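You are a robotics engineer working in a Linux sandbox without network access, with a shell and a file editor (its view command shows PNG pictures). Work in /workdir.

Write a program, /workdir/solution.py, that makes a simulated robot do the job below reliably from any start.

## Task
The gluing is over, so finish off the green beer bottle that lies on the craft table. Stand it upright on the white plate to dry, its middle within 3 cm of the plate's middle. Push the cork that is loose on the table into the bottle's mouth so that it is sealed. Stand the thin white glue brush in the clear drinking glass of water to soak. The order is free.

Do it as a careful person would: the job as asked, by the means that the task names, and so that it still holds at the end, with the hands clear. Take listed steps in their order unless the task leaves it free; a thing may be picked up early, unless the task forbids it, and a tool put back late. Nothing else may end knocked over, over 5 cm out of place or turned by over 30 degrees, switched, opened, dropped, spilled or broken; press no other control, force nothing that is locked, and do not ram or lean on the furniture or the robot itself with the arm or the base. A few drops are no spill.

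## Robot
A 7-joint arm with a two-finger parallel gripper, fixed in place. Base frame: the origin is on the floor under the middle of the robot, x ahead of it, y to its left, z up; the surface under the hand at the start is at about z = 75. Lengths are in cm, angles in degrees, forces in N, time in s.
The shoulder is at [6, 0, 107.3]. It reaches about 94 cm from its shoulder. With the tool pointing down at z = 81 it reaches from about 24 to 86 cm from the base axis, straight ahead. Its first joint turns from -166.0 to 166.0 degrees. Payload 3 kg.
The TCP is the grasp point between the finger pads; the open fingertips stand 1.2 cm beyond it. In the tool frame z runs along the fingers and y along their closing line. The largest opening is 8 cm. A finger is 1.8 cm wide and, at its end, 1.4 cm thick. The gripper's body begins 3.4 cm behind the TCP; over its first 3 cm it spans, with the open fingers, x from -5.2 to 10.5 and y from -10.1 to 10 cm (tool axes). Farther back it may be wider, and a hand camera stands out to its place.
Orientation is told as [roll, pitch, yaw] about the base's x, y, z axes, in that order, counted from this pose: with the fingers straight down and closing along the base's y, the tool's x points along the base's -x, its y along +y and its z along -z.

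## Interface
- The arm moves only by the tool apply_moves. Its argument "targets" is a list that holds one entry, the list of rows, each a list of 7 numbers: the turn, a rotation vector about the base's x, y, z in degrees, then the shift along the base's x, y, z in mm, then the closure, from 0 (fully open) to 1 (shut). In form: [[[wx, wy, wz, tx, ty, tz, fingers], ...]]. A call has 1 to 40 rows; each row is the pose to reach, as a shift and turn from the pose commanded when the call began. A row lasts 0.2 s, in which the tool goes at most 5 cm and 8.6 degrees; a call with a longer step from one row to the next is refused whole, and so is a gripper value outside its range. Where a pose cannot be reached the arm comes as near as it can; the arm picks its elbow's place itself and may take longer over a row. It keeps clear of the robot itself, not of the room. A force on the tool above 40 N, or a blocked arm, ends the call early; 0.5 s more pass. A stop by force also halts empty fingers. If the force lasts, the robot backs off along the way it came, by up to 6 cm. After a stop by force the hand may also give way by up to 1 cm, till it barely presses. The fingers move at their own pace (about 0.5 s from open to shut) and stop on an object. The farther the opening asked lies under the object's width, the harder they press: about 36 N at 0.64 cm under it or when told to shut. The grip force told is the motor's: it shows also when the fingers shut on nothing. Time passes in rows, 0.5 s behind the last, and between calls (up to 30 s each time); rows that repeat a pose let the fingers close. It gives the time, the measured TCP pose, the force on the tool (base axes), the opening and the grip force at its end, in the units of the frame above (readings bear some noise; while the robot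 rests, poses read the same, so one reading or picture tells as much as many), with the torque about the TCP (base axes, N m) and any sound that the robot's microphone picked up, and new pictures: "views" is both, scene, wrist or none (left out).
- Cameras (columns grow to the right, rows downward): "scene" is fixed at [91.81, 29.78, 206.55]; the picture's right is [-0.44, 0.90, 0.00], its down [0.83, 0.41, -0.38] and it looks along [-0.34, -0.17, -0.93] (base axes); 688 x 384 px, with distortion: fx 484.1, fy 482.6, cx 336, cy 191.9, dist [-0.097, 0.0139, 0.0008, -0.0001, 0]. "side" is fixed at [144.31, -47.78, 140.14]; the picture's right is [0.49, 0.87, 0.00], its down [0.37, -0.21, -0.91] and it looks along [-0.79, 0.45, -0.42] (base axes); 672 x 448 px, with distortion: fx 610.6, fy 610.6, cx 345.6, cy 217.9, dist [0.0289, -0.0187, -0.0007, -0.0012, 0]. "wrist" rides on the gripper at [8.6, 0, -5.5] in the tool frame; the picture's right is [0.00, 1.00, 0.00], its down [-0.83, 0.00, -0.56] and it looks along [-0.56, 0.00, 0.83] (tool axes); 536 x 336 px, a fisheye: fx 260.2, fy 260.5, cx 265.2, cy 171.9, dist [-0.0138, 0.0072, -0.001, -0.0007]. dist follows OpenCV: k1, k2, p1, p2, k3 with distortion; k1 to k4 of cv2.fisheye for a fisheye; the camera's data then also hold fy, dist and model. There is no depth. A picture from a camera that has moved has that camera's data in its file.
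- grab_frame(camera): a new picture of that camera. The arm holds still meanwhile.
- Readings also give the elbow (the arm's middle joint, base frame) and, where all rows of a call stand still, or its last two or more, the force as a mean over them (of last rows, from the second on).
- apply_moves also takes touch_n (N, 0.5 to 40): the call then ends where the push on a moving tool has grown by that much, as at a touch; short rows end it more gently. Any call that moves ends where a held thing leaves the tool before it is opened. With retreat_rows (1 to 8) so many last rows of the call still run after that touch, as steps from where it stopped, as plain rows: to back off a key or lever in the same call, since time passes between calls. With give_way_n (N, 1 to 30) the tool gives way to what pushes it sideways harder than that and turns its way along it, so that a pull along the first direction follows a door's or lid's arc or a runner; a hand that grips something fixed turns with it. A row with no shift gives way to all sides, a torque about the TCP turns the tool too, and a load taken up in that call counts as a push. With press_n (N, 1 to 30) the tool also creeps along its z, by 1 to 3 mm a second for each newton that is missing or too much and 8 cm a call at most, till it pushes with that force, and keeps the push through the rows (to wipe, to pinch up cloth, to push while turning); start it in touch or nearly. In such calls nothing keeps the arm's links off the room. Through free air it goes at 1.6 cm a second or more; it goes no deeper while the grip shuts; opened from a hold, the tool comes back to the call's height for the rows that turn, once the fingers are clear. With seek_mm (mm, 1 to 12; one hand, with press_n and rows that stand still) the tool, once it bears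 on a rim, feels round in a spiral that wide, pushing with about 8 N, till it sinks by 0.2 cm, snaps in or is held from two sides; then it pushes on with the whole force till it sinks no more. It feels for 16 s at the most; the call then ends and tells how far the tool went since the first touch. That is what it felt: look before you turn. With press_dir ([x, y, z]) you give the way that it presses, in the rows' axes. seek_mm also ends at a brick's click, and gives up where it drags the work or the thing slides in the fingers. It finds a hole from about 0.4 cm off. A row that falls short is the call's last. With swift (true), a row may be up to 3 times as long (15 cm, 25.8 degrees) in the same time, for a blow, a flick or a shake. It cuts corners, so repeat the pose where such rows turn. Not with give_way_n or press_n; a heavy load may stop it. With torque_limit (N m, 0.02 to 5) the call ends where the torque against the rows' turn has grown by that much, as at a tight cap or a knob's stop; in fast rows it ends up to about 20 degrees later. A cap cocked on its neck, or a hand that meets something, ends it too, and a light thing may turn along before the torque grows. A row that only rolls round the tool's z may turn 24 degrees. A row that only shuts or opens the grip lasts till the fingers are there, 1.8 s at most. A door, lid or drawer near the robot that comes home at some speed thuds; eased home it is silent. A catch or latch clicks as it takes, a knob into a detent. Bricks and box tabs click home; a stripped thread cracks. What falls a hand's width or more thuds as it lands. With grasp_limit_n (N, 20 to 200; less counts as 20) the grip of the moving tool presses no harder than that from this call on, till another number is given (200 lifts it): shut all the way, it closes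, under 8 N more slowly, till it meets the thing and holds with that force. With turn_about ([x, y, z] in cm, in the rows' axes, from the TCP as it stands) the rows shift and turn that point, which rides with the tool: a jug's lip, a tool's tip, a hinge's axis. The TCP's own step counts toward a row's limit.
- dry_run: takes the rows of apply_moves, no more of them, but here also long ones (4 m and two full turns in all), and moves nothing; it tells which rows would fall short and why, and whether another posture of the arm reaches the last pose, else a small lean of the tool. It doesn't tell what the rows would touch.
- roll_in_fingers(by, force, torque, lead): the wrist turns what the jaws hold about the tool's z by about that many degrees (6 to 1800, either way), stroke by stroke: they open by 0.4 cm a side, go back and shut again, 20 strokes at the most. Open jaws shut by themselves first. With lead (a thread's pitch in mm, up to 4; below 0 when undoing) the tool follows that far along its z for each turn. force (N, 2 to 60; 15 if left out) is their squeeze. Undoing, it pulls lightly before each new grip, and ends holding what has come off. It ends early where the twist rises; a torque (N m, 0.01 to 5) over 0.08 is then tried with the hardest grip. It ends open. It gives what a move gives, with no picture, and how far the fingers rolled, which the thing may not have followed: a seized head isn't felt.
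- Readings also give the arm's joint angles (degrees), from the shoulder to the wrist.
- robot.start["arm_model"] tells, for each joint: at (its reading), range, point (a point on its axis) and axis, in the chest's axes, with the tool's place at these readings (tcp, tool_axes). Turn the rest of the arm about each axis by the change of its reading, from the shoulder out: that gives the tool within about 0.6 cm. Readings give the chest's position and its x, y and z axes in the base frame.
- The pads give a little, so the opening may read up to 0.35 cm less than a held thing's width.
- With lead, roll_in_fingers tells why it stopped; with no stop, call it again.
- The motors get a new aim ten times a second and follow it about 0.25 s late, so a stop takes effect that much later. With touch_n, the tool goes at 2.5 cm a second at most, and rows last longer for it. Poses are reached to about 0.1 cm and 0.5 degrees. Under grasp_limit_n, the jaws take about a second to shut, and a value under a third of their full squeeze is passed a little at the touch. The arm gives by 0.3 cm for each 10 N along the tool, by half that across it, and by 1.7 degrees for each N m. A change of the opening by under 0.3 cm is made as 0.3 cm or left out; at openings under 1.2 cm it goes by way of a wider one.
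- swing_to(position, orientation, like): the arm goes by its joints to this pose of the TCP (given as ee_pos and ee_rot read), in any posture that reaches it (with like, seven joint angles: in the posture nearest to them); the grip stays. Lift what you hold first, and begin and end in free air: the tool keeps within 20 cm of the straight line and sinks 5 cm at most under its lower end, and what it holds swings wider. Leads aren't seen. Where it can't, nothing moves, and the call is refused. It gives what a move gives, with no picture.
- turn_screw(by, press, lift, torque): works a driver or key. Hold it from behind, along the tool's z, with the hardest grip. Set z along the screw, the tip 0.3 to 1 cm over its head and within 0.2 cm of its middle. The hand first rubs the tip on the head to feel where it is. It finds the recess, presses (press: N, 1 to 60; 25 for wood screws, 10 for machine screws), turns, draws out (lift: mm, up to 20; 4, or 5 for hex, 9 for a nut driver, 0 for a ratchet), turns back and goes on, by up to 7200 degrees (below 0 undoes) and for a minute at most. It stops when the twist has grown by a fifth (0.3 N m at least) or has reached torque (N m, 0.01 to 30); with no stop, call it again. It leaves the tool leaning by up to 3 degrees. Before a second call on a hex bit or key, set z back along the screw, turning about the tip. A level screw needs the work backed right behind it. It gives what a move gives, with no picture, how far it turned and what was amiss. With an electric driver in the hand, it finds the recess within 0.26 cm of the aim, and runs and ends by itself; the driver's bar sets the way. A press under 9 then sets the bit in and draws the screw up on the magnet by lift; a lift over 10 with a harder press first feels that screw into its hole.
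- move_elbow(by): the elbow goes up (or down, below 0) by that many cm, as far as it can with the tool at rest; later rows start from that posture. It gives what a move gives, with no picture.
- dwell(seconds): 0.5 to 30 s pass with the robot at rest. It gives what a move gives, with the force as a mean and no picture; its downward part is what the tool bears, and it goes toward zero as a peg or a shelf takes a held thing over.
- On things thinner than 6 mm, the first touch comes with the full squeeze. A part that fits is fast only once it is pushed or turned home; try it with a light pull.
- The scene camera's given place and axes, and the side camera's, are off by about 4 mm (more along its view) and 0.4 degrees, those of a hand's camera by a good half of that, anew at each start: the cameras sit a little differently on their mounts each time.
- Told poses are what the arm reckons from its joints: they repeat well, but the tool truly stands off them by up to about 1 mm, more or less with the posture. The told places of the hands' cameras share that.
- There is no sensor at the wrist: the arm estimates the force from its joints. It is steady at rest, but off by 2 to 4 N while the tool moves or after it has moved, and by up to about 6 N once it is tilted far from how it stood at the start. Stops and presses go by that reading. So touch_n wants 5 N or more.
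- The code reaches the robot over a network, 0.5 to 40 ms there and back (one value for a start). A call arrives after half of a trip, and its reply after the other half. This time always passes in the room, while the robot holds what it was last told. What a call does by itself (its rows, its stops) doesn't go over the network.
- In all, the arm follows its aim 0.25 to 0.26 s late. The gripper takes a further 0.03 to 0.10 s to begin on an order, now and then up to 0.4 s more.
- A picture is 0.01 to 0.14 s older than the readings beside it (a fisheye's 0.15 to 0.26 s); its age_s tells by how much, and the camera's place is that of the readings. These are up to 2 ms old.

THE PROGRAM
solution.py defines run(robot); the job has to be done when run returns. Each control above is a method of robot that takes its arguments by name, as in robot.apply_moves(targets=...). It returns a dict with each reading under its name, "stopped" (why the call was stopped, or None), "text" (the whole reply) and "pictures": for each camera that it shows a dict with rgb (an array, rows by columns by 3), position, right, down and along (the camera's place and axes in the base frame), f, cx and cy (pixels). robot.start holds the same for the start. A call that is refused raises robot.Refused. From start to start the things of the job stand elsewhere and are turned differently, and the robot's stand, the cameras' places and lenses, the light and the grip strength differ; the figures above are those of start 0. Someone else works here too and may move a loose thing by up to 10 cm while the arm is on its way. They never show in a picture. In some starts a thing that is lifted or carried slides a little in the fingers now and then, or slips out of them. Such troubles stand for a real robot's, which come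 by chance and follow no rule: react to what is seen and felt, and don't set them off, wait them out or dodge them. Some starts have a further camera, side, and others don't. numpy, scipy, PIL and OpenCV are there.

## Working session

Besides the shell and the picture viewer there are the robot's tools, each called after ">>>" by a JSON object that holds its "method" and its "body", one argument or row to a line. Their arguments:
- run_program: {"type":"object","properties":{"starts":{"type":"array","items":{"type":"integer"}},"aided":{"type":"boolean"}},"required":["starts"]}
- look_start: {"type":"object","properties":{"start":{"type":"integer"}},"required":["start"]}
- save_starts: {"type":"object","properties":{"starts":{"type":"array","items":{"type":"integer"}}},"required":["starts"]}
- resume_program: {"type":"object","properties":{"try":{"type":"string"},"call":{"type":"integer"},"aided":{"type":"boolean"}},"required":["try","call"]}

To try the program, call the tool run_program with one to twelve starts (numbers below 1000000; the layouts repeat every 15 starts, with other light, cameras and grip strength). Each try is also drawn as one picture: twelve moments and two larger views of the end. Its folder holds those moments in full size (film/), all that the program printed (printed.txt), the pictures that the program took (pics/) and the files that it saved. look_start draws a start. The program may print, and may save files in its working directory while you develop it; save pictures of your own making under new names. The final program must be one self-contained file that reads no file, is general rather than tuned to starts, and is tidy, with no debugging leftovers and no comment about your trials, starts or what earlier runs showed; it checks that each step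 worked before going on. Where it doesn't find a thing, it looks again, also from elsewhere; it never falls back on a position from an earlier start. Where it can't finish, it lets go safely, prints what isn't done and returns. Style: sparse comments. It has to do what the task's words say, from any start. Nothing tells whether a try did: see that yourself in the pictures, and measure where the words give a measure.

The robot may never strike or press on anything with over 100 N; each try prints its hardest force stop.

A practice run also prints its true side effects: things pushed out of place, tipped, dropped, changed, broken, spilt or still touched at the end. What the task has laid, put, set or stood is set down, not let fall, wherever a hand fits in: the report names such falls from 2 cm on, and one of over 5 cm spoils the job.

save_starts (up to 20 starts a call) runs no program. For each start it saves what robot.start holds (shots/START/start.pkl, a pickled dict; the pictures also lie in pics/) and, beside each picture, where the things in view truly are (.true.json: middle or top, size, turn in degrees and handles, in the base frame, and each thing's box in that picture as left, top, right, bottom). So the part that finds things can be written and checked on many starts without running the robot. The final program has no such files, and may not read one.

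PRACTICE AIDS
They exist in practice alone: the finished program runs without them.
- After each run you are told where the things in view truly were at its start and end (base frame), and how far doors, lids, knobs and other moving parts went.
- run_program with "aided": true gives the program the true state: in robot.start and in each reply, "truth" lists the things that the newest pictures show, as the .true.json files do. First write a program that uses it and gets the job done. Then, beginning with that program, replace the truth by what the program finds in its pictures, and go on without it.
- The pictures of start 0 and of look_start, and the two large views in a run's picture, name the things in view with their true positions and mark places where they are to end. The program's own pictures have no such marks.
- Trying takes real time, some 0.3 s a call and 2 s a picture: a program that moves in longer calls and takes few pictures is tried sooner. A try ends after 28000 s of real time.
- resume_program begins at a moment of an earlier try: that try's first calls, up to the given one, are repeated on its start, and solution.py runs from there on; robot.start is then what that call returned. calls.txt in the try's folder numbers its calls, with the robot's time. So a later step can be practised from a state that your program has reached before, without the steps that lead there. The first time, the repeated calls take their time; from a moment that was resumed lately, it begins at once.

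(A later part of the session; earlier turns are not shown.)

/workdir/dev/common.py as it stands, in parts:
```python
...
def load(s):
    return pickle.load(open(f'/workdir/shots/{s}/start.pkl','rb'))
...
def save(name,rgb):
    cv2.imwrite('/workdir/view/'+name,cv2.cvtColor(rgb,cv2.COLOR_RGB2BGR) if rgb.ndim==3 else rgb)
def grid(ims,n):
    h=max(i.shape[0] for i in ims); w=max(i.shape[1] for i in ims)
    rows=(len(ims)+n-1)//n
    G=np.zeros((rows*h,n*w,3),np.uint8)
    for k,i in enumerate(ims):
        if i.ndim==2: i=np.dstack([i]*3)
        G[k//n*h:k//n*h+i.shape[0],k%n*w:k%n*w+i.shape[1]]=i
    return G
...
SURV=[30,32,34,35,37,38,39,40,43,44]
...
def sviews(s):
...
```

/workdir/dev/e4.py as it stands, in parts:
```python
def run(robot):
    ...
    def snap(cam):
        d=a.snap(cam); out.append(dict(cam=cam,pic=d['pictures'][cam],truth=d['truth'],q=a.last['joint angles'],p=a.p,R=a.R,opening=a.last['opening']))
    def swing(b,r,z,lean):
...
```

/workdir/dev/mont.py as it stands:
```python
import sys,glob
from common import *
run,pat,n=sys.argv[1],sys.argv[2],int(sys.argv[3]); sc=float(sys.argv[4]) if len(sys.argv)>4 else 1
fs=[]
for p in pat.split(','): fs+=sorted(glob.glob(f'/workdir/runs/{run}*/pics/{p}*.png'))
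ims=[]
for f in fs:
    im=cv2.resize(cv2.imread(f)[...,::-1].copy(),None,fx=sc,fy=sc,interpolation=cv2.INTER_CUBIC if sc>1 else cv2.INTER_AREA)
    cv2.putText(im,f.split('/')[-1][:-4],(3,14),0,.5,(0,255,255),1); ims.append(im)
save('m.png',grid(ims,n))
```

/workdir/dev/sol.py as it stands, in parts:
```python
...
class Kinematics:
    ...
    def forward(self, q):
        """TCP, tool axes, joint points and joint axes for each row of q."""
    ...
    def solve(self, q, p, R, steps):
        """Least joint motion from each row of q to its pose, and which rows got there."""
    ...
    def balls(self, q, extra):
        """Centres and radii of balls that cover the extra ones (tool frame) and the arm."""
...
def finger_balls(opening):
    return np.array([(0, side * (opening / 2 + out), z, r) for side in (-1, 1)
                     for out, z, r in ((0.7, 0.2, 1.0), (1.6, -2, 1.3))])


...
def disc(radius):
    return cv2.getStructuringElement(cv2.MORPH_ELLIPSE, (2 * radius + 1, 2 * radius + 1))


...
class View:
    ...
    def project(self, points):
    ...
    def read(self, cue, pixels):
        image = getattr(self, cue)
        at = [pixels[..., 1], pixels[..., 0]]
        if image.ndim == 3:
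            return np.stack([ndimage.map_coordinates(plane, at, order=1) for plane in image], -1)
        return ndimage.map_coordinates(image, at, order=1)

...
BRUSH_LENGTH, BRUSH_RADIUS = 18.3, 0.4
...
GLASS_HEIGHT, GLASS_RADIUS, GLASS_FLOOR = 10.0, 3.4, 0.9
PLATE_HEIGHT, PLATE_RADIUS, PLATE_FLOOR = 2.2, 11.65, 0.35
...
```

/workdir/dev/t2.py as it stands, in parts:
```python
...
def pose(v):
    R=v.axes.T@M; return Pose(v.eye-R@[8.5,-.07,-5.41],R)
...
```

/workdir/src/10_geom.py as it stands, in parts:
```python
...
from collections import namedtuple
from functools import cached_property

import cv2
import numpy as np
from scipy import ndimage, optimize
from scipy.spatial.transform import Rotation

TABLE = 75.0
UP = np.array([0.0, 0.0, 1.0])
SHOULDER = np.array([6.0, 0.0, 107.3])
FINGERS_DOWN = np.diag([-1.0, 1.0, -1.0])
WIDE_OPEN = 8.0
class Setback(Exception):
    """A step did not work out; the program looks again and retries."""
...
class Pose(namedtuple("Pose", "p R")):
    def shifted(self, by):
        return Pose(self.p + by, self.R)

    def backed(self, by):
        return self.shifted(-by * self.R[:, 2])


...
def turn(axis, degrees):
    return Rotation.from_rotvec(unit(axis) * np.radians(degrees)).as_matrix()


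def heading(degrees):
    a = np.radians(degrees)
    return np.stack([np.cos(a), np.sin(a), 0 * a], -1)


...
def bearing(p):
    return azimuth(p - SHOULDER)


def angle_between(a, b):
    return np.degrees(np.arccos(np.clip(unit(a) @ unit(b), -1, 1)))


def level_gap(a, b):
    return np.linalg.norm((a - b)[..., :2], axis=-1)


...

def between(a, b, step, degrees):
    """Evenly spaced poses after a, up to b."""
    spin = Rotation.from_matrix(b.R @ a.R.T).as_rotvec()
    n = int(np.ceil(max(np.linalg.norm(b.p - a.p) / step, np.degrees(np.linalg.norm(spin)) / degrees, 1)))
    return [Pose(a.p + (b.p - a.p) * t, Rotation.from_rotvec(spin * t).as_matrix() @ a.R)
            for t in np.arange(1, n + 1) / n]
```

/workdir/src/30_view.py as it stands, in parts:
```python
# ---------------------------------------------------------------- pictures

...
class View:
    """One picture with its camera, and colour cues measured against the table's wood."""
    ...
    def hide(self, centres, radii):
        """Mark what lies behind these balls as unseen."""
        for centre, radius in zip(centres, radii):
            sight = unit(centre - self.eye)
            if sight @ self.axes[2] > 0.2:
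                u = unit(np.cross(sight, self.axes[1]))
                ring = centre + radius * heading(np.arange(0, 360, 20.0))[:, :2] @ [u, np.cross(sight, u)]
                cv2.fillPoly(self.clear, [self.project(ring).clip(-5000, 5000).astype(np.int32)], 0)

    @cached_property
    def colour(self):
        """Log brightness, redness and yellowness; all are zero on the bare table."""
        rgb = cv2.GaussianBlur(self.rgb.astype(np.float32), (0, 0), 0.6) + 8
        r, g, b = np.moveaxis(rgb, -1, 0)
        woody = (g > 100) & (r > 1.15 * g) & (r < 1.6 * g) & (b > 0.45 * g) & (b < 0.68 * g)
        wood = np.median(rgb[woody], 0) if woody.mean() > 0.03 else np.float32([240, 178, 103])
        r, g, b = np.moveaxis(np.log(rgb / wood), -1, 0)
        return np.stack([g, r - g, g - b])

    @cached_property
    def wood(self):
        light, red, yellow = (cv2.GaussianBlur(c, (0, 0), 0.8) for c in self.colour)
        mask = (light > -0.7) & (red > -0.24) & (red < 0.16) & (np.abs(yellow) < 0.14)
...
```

View /workdir/view/m.png

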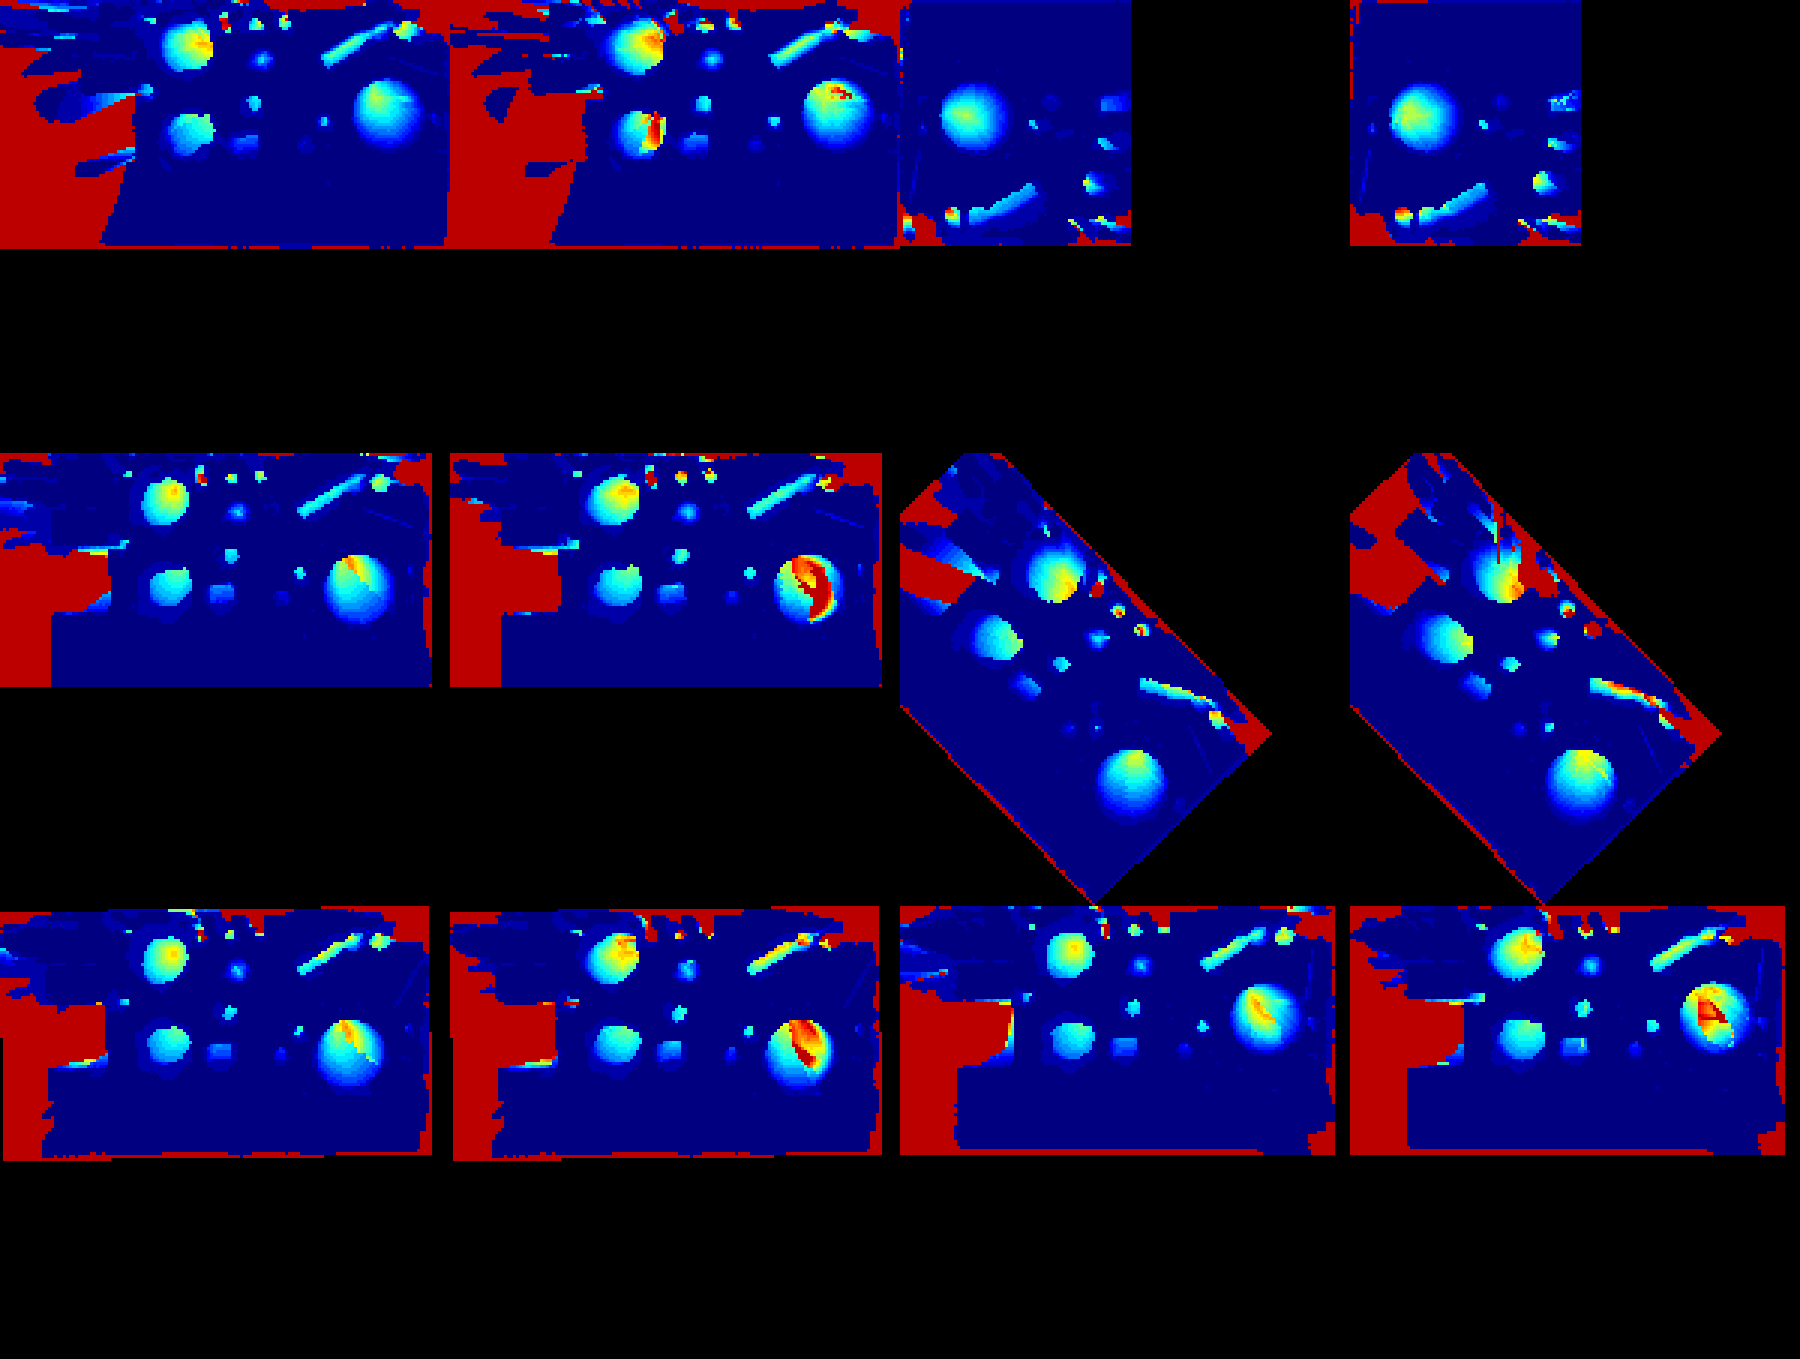

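```bash
cd /workdir/dev && cat > t4.py <<'EOF'
from common import *
from sol import *
ims=[]
for s in SURV:
    V,T,K=sviews(s)
    c=np.array(T['glue jar']['centre'])
    V=sorted([v for v in V if v.fisheye and v.read('clear',v.project(c[None]))[0]>.5],key=lambda v:np.linalg.norm(v.eye-c))[:1]+[v for v in V if v.cam=='scene'][:1]
    print(s,end=' ')
    for v in V:
        l,r,y=(cv2.GaussianBlur(c,(0,0),1) for c in v.colour)
        m=(l<-.8)&(l>-2)&(v.clear>0)&(r>0)
        print([np.percentile(a[m],[10,50,90]).round(2).tolist() for a in(l,r,y)],end=' ')
        f=((l<-.6)&(l>-1.9)&(r>0.0)&(r<.36)&(y>-.42)&(y<.02)).astype(np.uint8)
        f=cv2.morphologyEx(f,cv2.MORPH_OPEN,disc(6))
        im=v.rgb.copy(); im[f>0]=im[f>0]//2+np.uint8([0,0,120]); im[v.wood>0]=im[v.wood>0]//2+np.uint8([0,100,0])
        if s in(30,38,35,39,43,37): ims.append(cv2.resize(im,(480,300)))
    print()
save('m.png',grid(ims,4))
EOF
python3 t4.py
```

```text
30 [[-1.23, -0.96, -0.86], [0.27, 0.32, 0.36], [-0.18, -0.08, 0.0]] [[-1.33, -1.08, -0.92], [0.25, 0.34, 0.4], [-0.23, -0.07, 0.02]] 
32 [[-1.14, -0.95, -0.86], [0.16, 0.22, 0.28], [-0.22, -0.1, 0.04]] [[-1.41, -1.09, -0.91], [0.11, 0.22, 0.28], [-0.24, -0.11, -0.01]] 
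34 [[-1.24, -0.97, -0.86], [0.17, 0.21, 0.25], [-0.19, -0.11, -0.01]] [[-1.54, -1.14, -0.86], [0.14, 0.22, 0.41], [-0.25, -0.09, 0.07]] 
35 [[-1.18, -0.97, -0.87], [0.16, 0.22, 0.29], [-0.25, -0.13, 0.05]] [[-1.51, -1.09, -0.89], [0.13, 0.2, 0.27], [-0.24, -0.12, -0.01]] 
37 [[-1.14, -0.95, -0.85], [0.16, 0.21, 0.26], [-0.24, -0.13, 0.01]] [[-1.52, -1.04, -0.84], [0.22, 0.27, 0.35], [-0.23, -0.13, -0.01]] 
38 [[-1.11, -0.92, -0.85], [0.14, 0.18, 0.24], [-0.25, -0.15, -0.03]] [[-1.39, -1.09, -0.91], [0.14, 0.22, 0.28], [-0.24, -0.09, -0.01]] 
39 [[-1.46, -0.96, -0.87], [0.28, 0.32, 0.41], [-0.16, -0.09, 0.12]] [[-1.13, -1.0, -0.89], [0.12, 0.17, 0.2], [-0.23, -0.14, -0.08]] 
40 [[-1.21, -0.95, -0.84], [0.19, 0.22, 0.26], [-0.15, -0.09, 0.03]] [[-1.25, -1.07, -0.95], [0.16, 0.19, 0.24], [-0.18, -0.1, -0.03]] 
43 [[-1.13, -0.95, -0.85], [0.15, 0.2, 0.25], [-0.22, -0.13, 0.01]] [[-1.28, -1.07, -0.89], [0.15, 0.19, 0.24], [-0.21, -0.13, -0.06]] 
44 [[-1.3, -0.95, -0.86], [0.2, 0.23, 0.28], [-0.16, -0.09, 0.06]] [[-1.26, -1.03, -0.86], [0.18, 0.22, 0.29], [-0.16, -0.08, 0.03]] 
```

View /workdir/view/m.png

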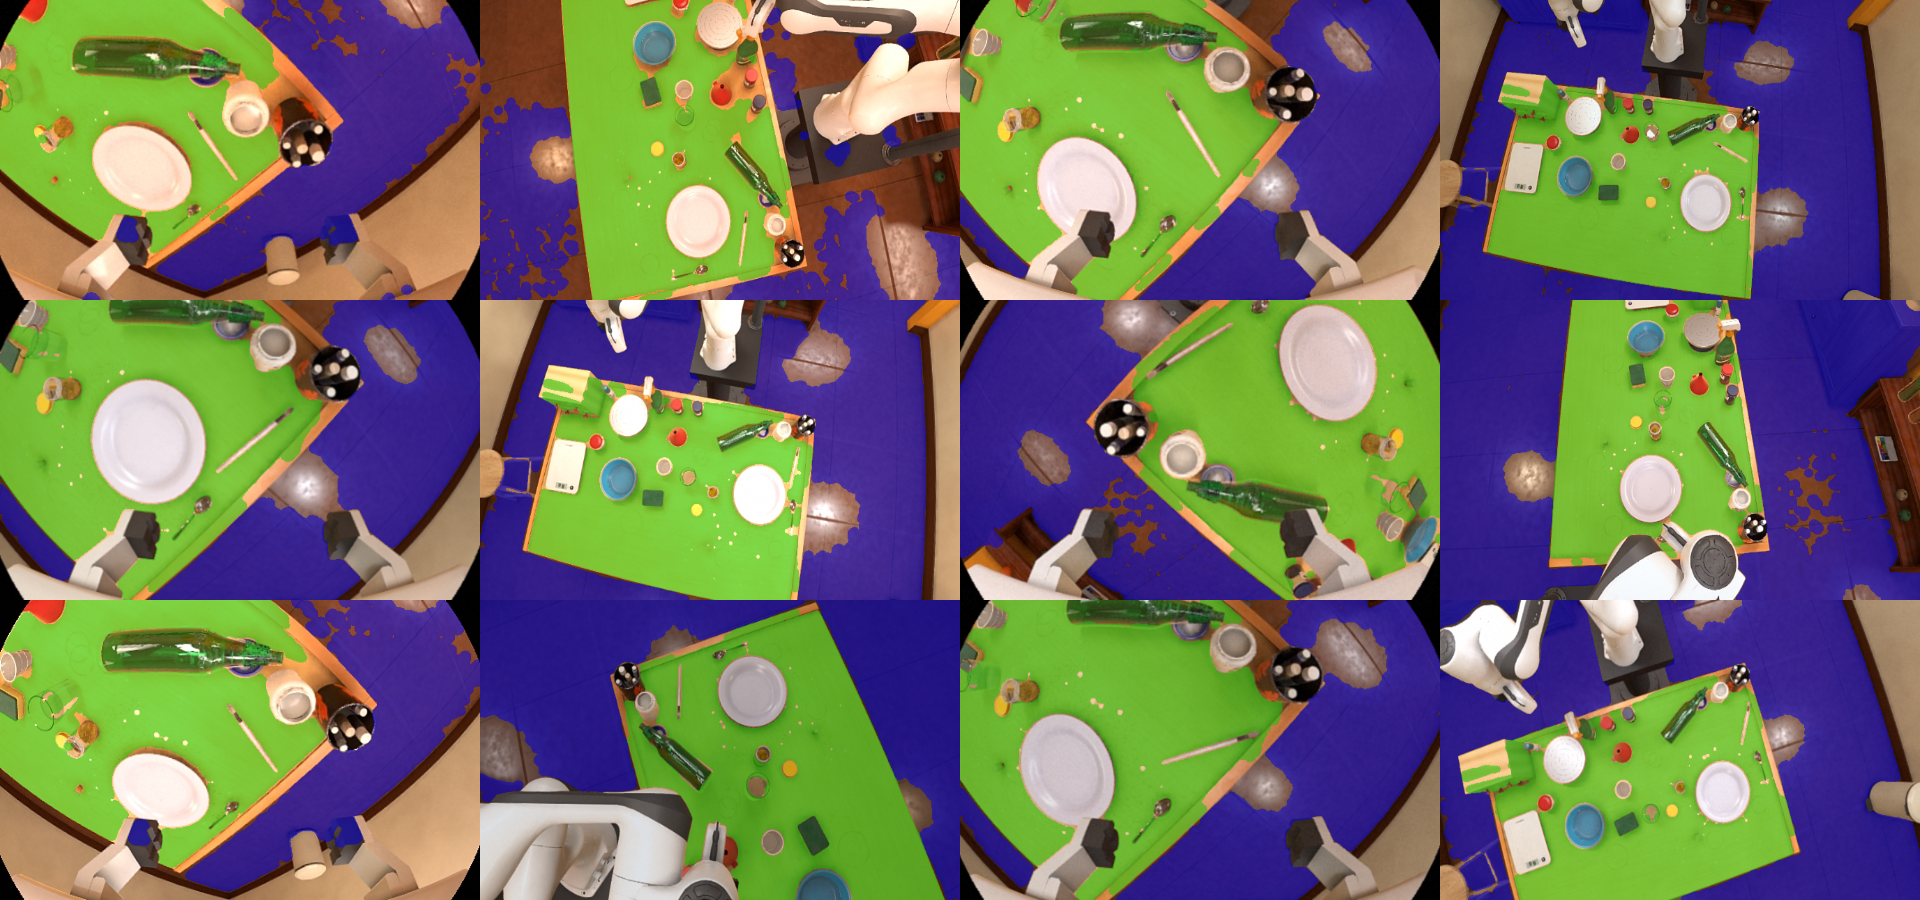

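```bash
cd /workdir && python3 - <<'EOF'
import re
p='src/10_geom.py'; s=open(p).read()
i=s.index('def between(')
s=s[:i]+'''def aligned(R, local, wanted):
    """R, turned the least so that this direction of the tool's points the wanted way."""
    return turn(np.cross(R @ local, wanted), angle_between(R @ local, wanted)) @ R


def between(a, b, count):
    """Evenly spaced poses after a, up to b."""
    spin = Rotation.from_matrix(b.R @ a.R.T).as_rotvec()
    return [Pose(a.p + (b.p - a.p) * t, Rotation.from_rotvec(spin * t).as_matrix() @ a.R)
            for t in np.arange(1, count + 1) / count]


'''
s=s.replace("from functools import cached_property\n","from functools import cached_property\nfrom itertools import product\n")
s=s.replace("from scipy.spatial","from scipy.sparse import csgraph\nfrom scipy.spatial")
s=s.replace('''    def backed(self''','''    def raised(self, by):
        return self.shifted(by * UP)

    def backed(self''')
open(p,'w').write(s)
p='src/30_view.py'; s=open(p).read()
s=s.replace('''    @cached_property
    def wood(self):
        light, red, yellow = (cv2.GaussianBlur(c, (0, 0), 0.8) for c in self.colour)
        mask = (light > -0.7) & (red > -0.24) & (red < 0.16) & (np.abs(yellow) < 0.14)
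        return cv2.morphologyEx(mask.astype(np.float32), cv2.MORPH_OPEN, disc(4))
''','''    def patches(self, low, high, radius):
        colour = cv2.GaussianBlur(np.dstack(self.colour), (0, 0), 0.8)
        mask = ((colour > low) & (colour < high)).all(2)
        return cv2.morphologyEx(mask.astype(np.float32), cv2.MORPH_OPEN, disc(radius))

    @cached_property
    def wood(self):
        return self.patches([-0.7, -0.24, -0.14], [1, 0.16, 0.14], 4)

    @cached_property
    def floor(self):
        return self.patches([-1.9, 0.03, -0.42], [-0.6, 0.45, 0.08], 7)
''')
open(p,'w').write(s)
EOF
cat > src/50_room.py <<'EOF'
# ---------------------------------------------------------------- what is in the way

# Each thing as a row of discs: place along its axis, radius, and height above that place.
DISCS = {"plate": [(0, PLATE_RADIUS, PLATE_HEIGHT)],
         "glass": [(0, GLASS_RADIUS + 0.3, GLASS_HEIGHT)],
         "bottle": [(t, 3.8, 3.8) for t in (2, 5, 8, 11, 14, 17)] + [(21, 2.4, 2.4), (24, 2.2, 2), (27, 1.3, 1)],
         "brush": [(t, 0.8, 0.5) for t in np.linspace(0.5, BRUSH_LENGTH - 0.5, 13)],
         "cork": [(1, 1.1, 1), (2.2, 1.1, 1)]}


def votes(views, cue, points):
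    """In how many pictures the cue holds at these points."""
    total = 0.0
    for view in views:
        pixels = view.project(points)
        total = total + view.read("clear", pixels) * view.read(cue, pixels)
    return total


def table_cells(views):
    """A 1 cm grid round the table, where bare wood shows on it, and where the table's top is."""
    span = np.arange(-105.0, 106.0)
    grid = np.stack(np.meshgrid(span, span, [TABLE], indexing="ij"), -1)[:, :, 0]
    bare = votes(views, "wood", grid) > 0.4 * votes(views, "clear", grid) + 0.1
    labels, count = ndimage.label(ndimage.binary_opening(bare))
    if not count:
        raise Setback("the table is not in sight")
    largest = np.argwhere(labels == np.bincount(labels[labels > 0]).argmax())
    corners = cv2.boxPoints(cv2.minAreaRect(largest[:, ::-1].astype(np.float32))).round().astype(np.int32)
    top = cv2.fillConvexPoly(np.zeros(bare.shape, np.uint8), corners, 1)
    box = ndimage.find_objects(cv2.dilate(top, disc(12)))[0]
    return grid[box], bare[box], top[box] > 0


class Room:
    """Heights of the clutter, carved down to where the pictures show table or floor behind it."""
    TALLEST = 24

    def __init__(self, views, things):
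        self.grid, bare, top = table_cells(views)
        self.clutter = 1.0 * (top & ~bare)
        solid = ndimage.binary_erosion(top, iterations=2) & ~bare
        for height in range(1, self.TALLEST + 1):
            self.clutter[solid] = height
            points = self.grid[solid] + height * UP
            solid[solid] = votes(views, "wood", points) + (height > 3) * votes(views, "floor", points) < 0.9
        self.clutter[self.heights(things, 1.0) > 0] = 0
        self.field = None

    def heights(self, things, margin):
        heights = np.zeros(self.grid.shape[:2])
        for name, thing in things.items():
            for t, radius, rise in DISCS[name]:
                under = level_gap(self.grid, thing.at(t)) < radius + margin
                heights = np.maximum(heights, under * (thing.at(t)[2] + rise - TABLE))
        return heights

    def furnish(self, things):
        """Count these things as obstacles too, in place of the ones before."""
        heights = np.maximum(self.clutter, self.heights(things, 0.0))
        self.field = ndimage.distance_transform_edt(np.arange(44) + 0.5 > heights[..., None]) - 0.5

    def distance(self, points):
        at = np.moveaxis(points - self.grid[0, 0] - 0.5 * UP, -1, 0)
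        return ndimage.map_coordinates(self.field, at, order=1, mode="nearest")


EOF
cat > src/60_arm.py <<'EOF'
# ---------------------------------------------------------------- moving

# A way to do something: what speaks against it, and the poses it goes through in straight lines.
Way = namedtuple("Way", "cost poses")


class Arm:
    MARGIN = 4.0

    def __init__(self, robot):
        self.robot, self.model = robot, Kinematics(robot.start)
        self.room = None
        self.closure = 0.0
        self.load, self.load_width = np.zeros((0, 4)), 0.0
        self.take(robot.start)
        view = View(robot.start["pictures"]["wrist"])
        self.eye, self.gaze = (view.eye - self.pose.p) @ self.pose.R, view.axes[2] @ self.pose.R
        self.fixed_cameras = [name for name in robot.start["pictures"] if name != "wrist"]

    def take(self, reply):
        R = Rotation.from_euler("xyz", reply["ee_rot"], degrees=True).as_matrix() @ FINGERS_DOWN
        self.pose, self.q = Pose(np.array(reply["ee_pos"], float), R), np.radians(reply["joint angles"])
        self.opening = reply["opening"]
        if self.opening < 0.5 * self.load_width:
            self.unload()
            raise Setback("it slipped out of the fingers")
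        return reply

    def unload(self):
        self.load, self.load_width = np.zeros((0, 4)), 0.0

    def tips(self):
        return np.r_[finger_balls(self.opening), self.load]

    def look(self, camera="wrist", at_load=False):
        view = View(self.robot.grab_frame(camera=camera)["pictures"][camera])
        tips = finger_balls(self.opening) if at_load else self.tips()
        if camera == "wrist":
            view.eye = self.pose.p + self.pose.R @ self.eye
            view.hide(self.pose.p + tips[:, :3] @ self.pose.R.T, tips[:, 3] + 0.3)
            view.clear[int(0.86 * len(view.clear)):] = 0
        else:
            centres, radii = self.model.balls(self.q, tips)
            view.hide(centres[0], radii + 1.0)
        return view

    def viewpoint(self, p, R, distance):
        return Pose(p - R @ (self.eye + distance * self.gaze), R)

    def rows(self, poses, **limits):
        rows = [[*Rotation.from_matrix(pose.R @ self.pose.R.T).as_rotvec(degrees=True),
                 *(10 * (pose.p - self.pose.p)), self.closure] for pose in poses]
        return self.take(self.robot.apply_moves(targets=[np.array(rows).tolist()], **limits))

    def line(self, pose, step, **limits):
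        degrees = np.degrees(Rotation.from_matrix(pose.R @ self.pose.R.T).magnitude())
        count = np.ceil(max(np.linalg.norm(pose.p - self.pose.p) / step, degrees / 5, 1))
        return self.rows(between(self.pose, pose, int(min(count, 40))), **limits)

    def move(self, pose, step=2.0):
        if self.line(pose, step)["stopped"]:
            raise Setback("the arm met something")

    def feel(self, pose, step=0.4, force=7.0):
        """Move till something is touched; tells how much of the way is left."""
        self.line(pose, step, touch_n=force)
        return np.linalg.norm(pose.p - self.pose.p)

    def set_fingers(self, opening):
        self.unload()
        self.closure = 1 - opening / WIDE_OPEN
        if abs(opening - self.opening) > 0.1:
            self.rows([self.pose] * 4)

    def swing(self, goal):
        start = self.q
        count = int(np.ceil(np.degrees(np.abs(goal - start)[:6].max()) / 50 + 1e-6))
        for q in np.linspace(start, goal, count + 1)[1:]:
            tcp, tool, _, _ = self.model.forward(q)
            angles = Rotation.from_matrix(tool[0] @ FINGERS_DOWN).as_euler("xyz", degrees=True)
            reply = self.robot.swing_to(position=tcp[0].tolist(), orientation=angles.tolist(),
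                                        like=np.degrees(q).tolist())
            if self.take(reply)["stopped"] or np.linalg.norm(self.pose.p - tcp[0]) > 1.5:
                raise Setback("the arm did not get through")

    def gaps(self, q, at_work):
        """Free space round each ball of the arm; at work the fingers may come near things."""
        tips = self.tips()
        centres, radii = self.model.balls(q, tips)
        gaps = self.room.distance(centres) - radii
        table = 3 * (centres[..., 2] - TABLE - radii)
        n = len(tips)
        column = np.maximum(level_gap(centres[:, :n], SHOULDER) - 14, centres[:, :n, 2] - SHOULDER[2] - 15)
        gaps[:, :n] = np.minimum(gaps[:, :n], column - radii[:n])
        if at_work:
            gaps[:, :n], table[:, :n] = gaps[:, :n] + 2.5, np.inf
        return np.minimum(gaps, table)

    def crowding(self, gaps):
        return (np.maximum(1 - gaps / self.MARGIN, 0) ** 2 + np.maximum(1 - gaps, 0) ** 2).sum(-1)

    def plan(self, ways):
        """The best of these ways, and the posture in which to begin it."""
        tracks = [way.poses[:1] + [pose for a, b in zip(way.poses, way.poses[1:]) for pose in between(a, b, 3)]
                  for way in ways]
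        p, R = (np.array([[pose[i] for pose in track] for track in tracks]) for i in (0, 1))
        shapes = np.radians([[-0.5 * out, 20, out, 105, twist, 70, roll]
                             for out, twist, roll in product((-45, 0, 45), (-80, 0, 80), (-110, 0, 110))])
        q = np.concatenate([np.r_[[self.q], shapes + np.radians(bearing(first)) * np.eye(7)[0]] for first in p[:, 0]])
        which = np.repeat(np.arange(len(ways)), len(shapes) + 1)
        first, strain, gaps = None, np.zeros(len(q)), np.full((len(q), 1), np.inf)
        for i in range(p.shape[1]):
            q, ok = self.model.solve(q, p[which, i], R[which, i], 8 if i else 40)
            if not ok.any():
                raise Setback("it is out of reach")
            first, q, which = (first if i else q)[ok], q[ok], which[ok]
            strain, gaps = np.maximum(strain[ok], self.model.strain(q)), np.minimum(gaps[ok], self.gaps(q, i > 0))
        cost = (np.array([way.cost for way in ways])[which] + strain + self.crowding(gaps)
                + 0.15 * np.linalg.norm(first - self.q, axis=1) + 100 * (gaps.min(1) < -1))
        best = cost.argmin()
        if cost[best] > 100:
            raise Setback("there is no room for the hand")
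        return ways[which[best]].poses, first[best]

    def route(self, goal):
        """Postures to swing through on the way to the goal, well clear of everything."""
        ends = np.linspace(self.q, goal, 3)
        tcp, tool, _, _ = self.model.forward(ends)
        nodes = [ends[[0, 2]]] + [ends - np.radians(back) * np.eye(7)[1] for back in (12, 25, 40)]
        for up, inward in ((5, 0), (12, 0), (22, 0), (32, 0), (8, 12), (20, 18), (32, 18)):
            q, ok = self.model.solve(ends, tcp + up * UP - inward * heading(bearing(tcp)), tool, 30)
            nodes.append(q[ok])
        nodes = np.concatenate(nodes)
        nodes = nodes[(self.model.strain(nodes) < 3) | (np.arange(len(nodes)) < 2)]
        a, b = np.triu_indices(len(nodes), 1)
        gaps = self.gaps(np.linspace(nodes[a], nodes[b], 30, axis=1).reshape(-1, 7), False).reshape(len(a), 30, -1)
        least = min(self.gaps(nodes[:2], False).min(), 1.5) - 0.5
        length = np.linalg.norm((nodes[a] - nodes[b]) * [1, 1, 1, 1, 0.5, 0.5, 0.3], axis=1)
        graph = np.zeros((len(nodes), len(nodes)))
        graph[a, b] = (gaps.min((1, 2)) > least) * (0.15 + length * (1 + 25 * self.crowding(gaps).mean(1)))
        _, toward = csgraph.dijkstra(graph, directed=False, indices=1, return_predecessors=True)
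        if toward[0] < 0:
            raise Setback("there is no free way there")
        path = [toward[0]]
        while path[-1] != 1:
            path.append(toward[path[-1]])
        return nodes[path]

    def begin(self, ways):
        """Go to the first pose of the best way, and tell its poses."""
        poses, goal = self.plan(ways)
        for q in self.route(goal):
            self.swing(q)
        return poses


EOF
cd dev; python3 mont.py 004 '004,018,026,042,058,069,073,093' 4 0.8; python3 -c "
from common import *
print(load(0)['arm_model']['range'])"
```

```text
[[-164.0, 164.0], [-99.0, 99.0], [-164.0, 164.0], [6.0, 174.0], [-164.0, 164.0], [-33.0, 179.0], [-209.0, 119.0]]
```

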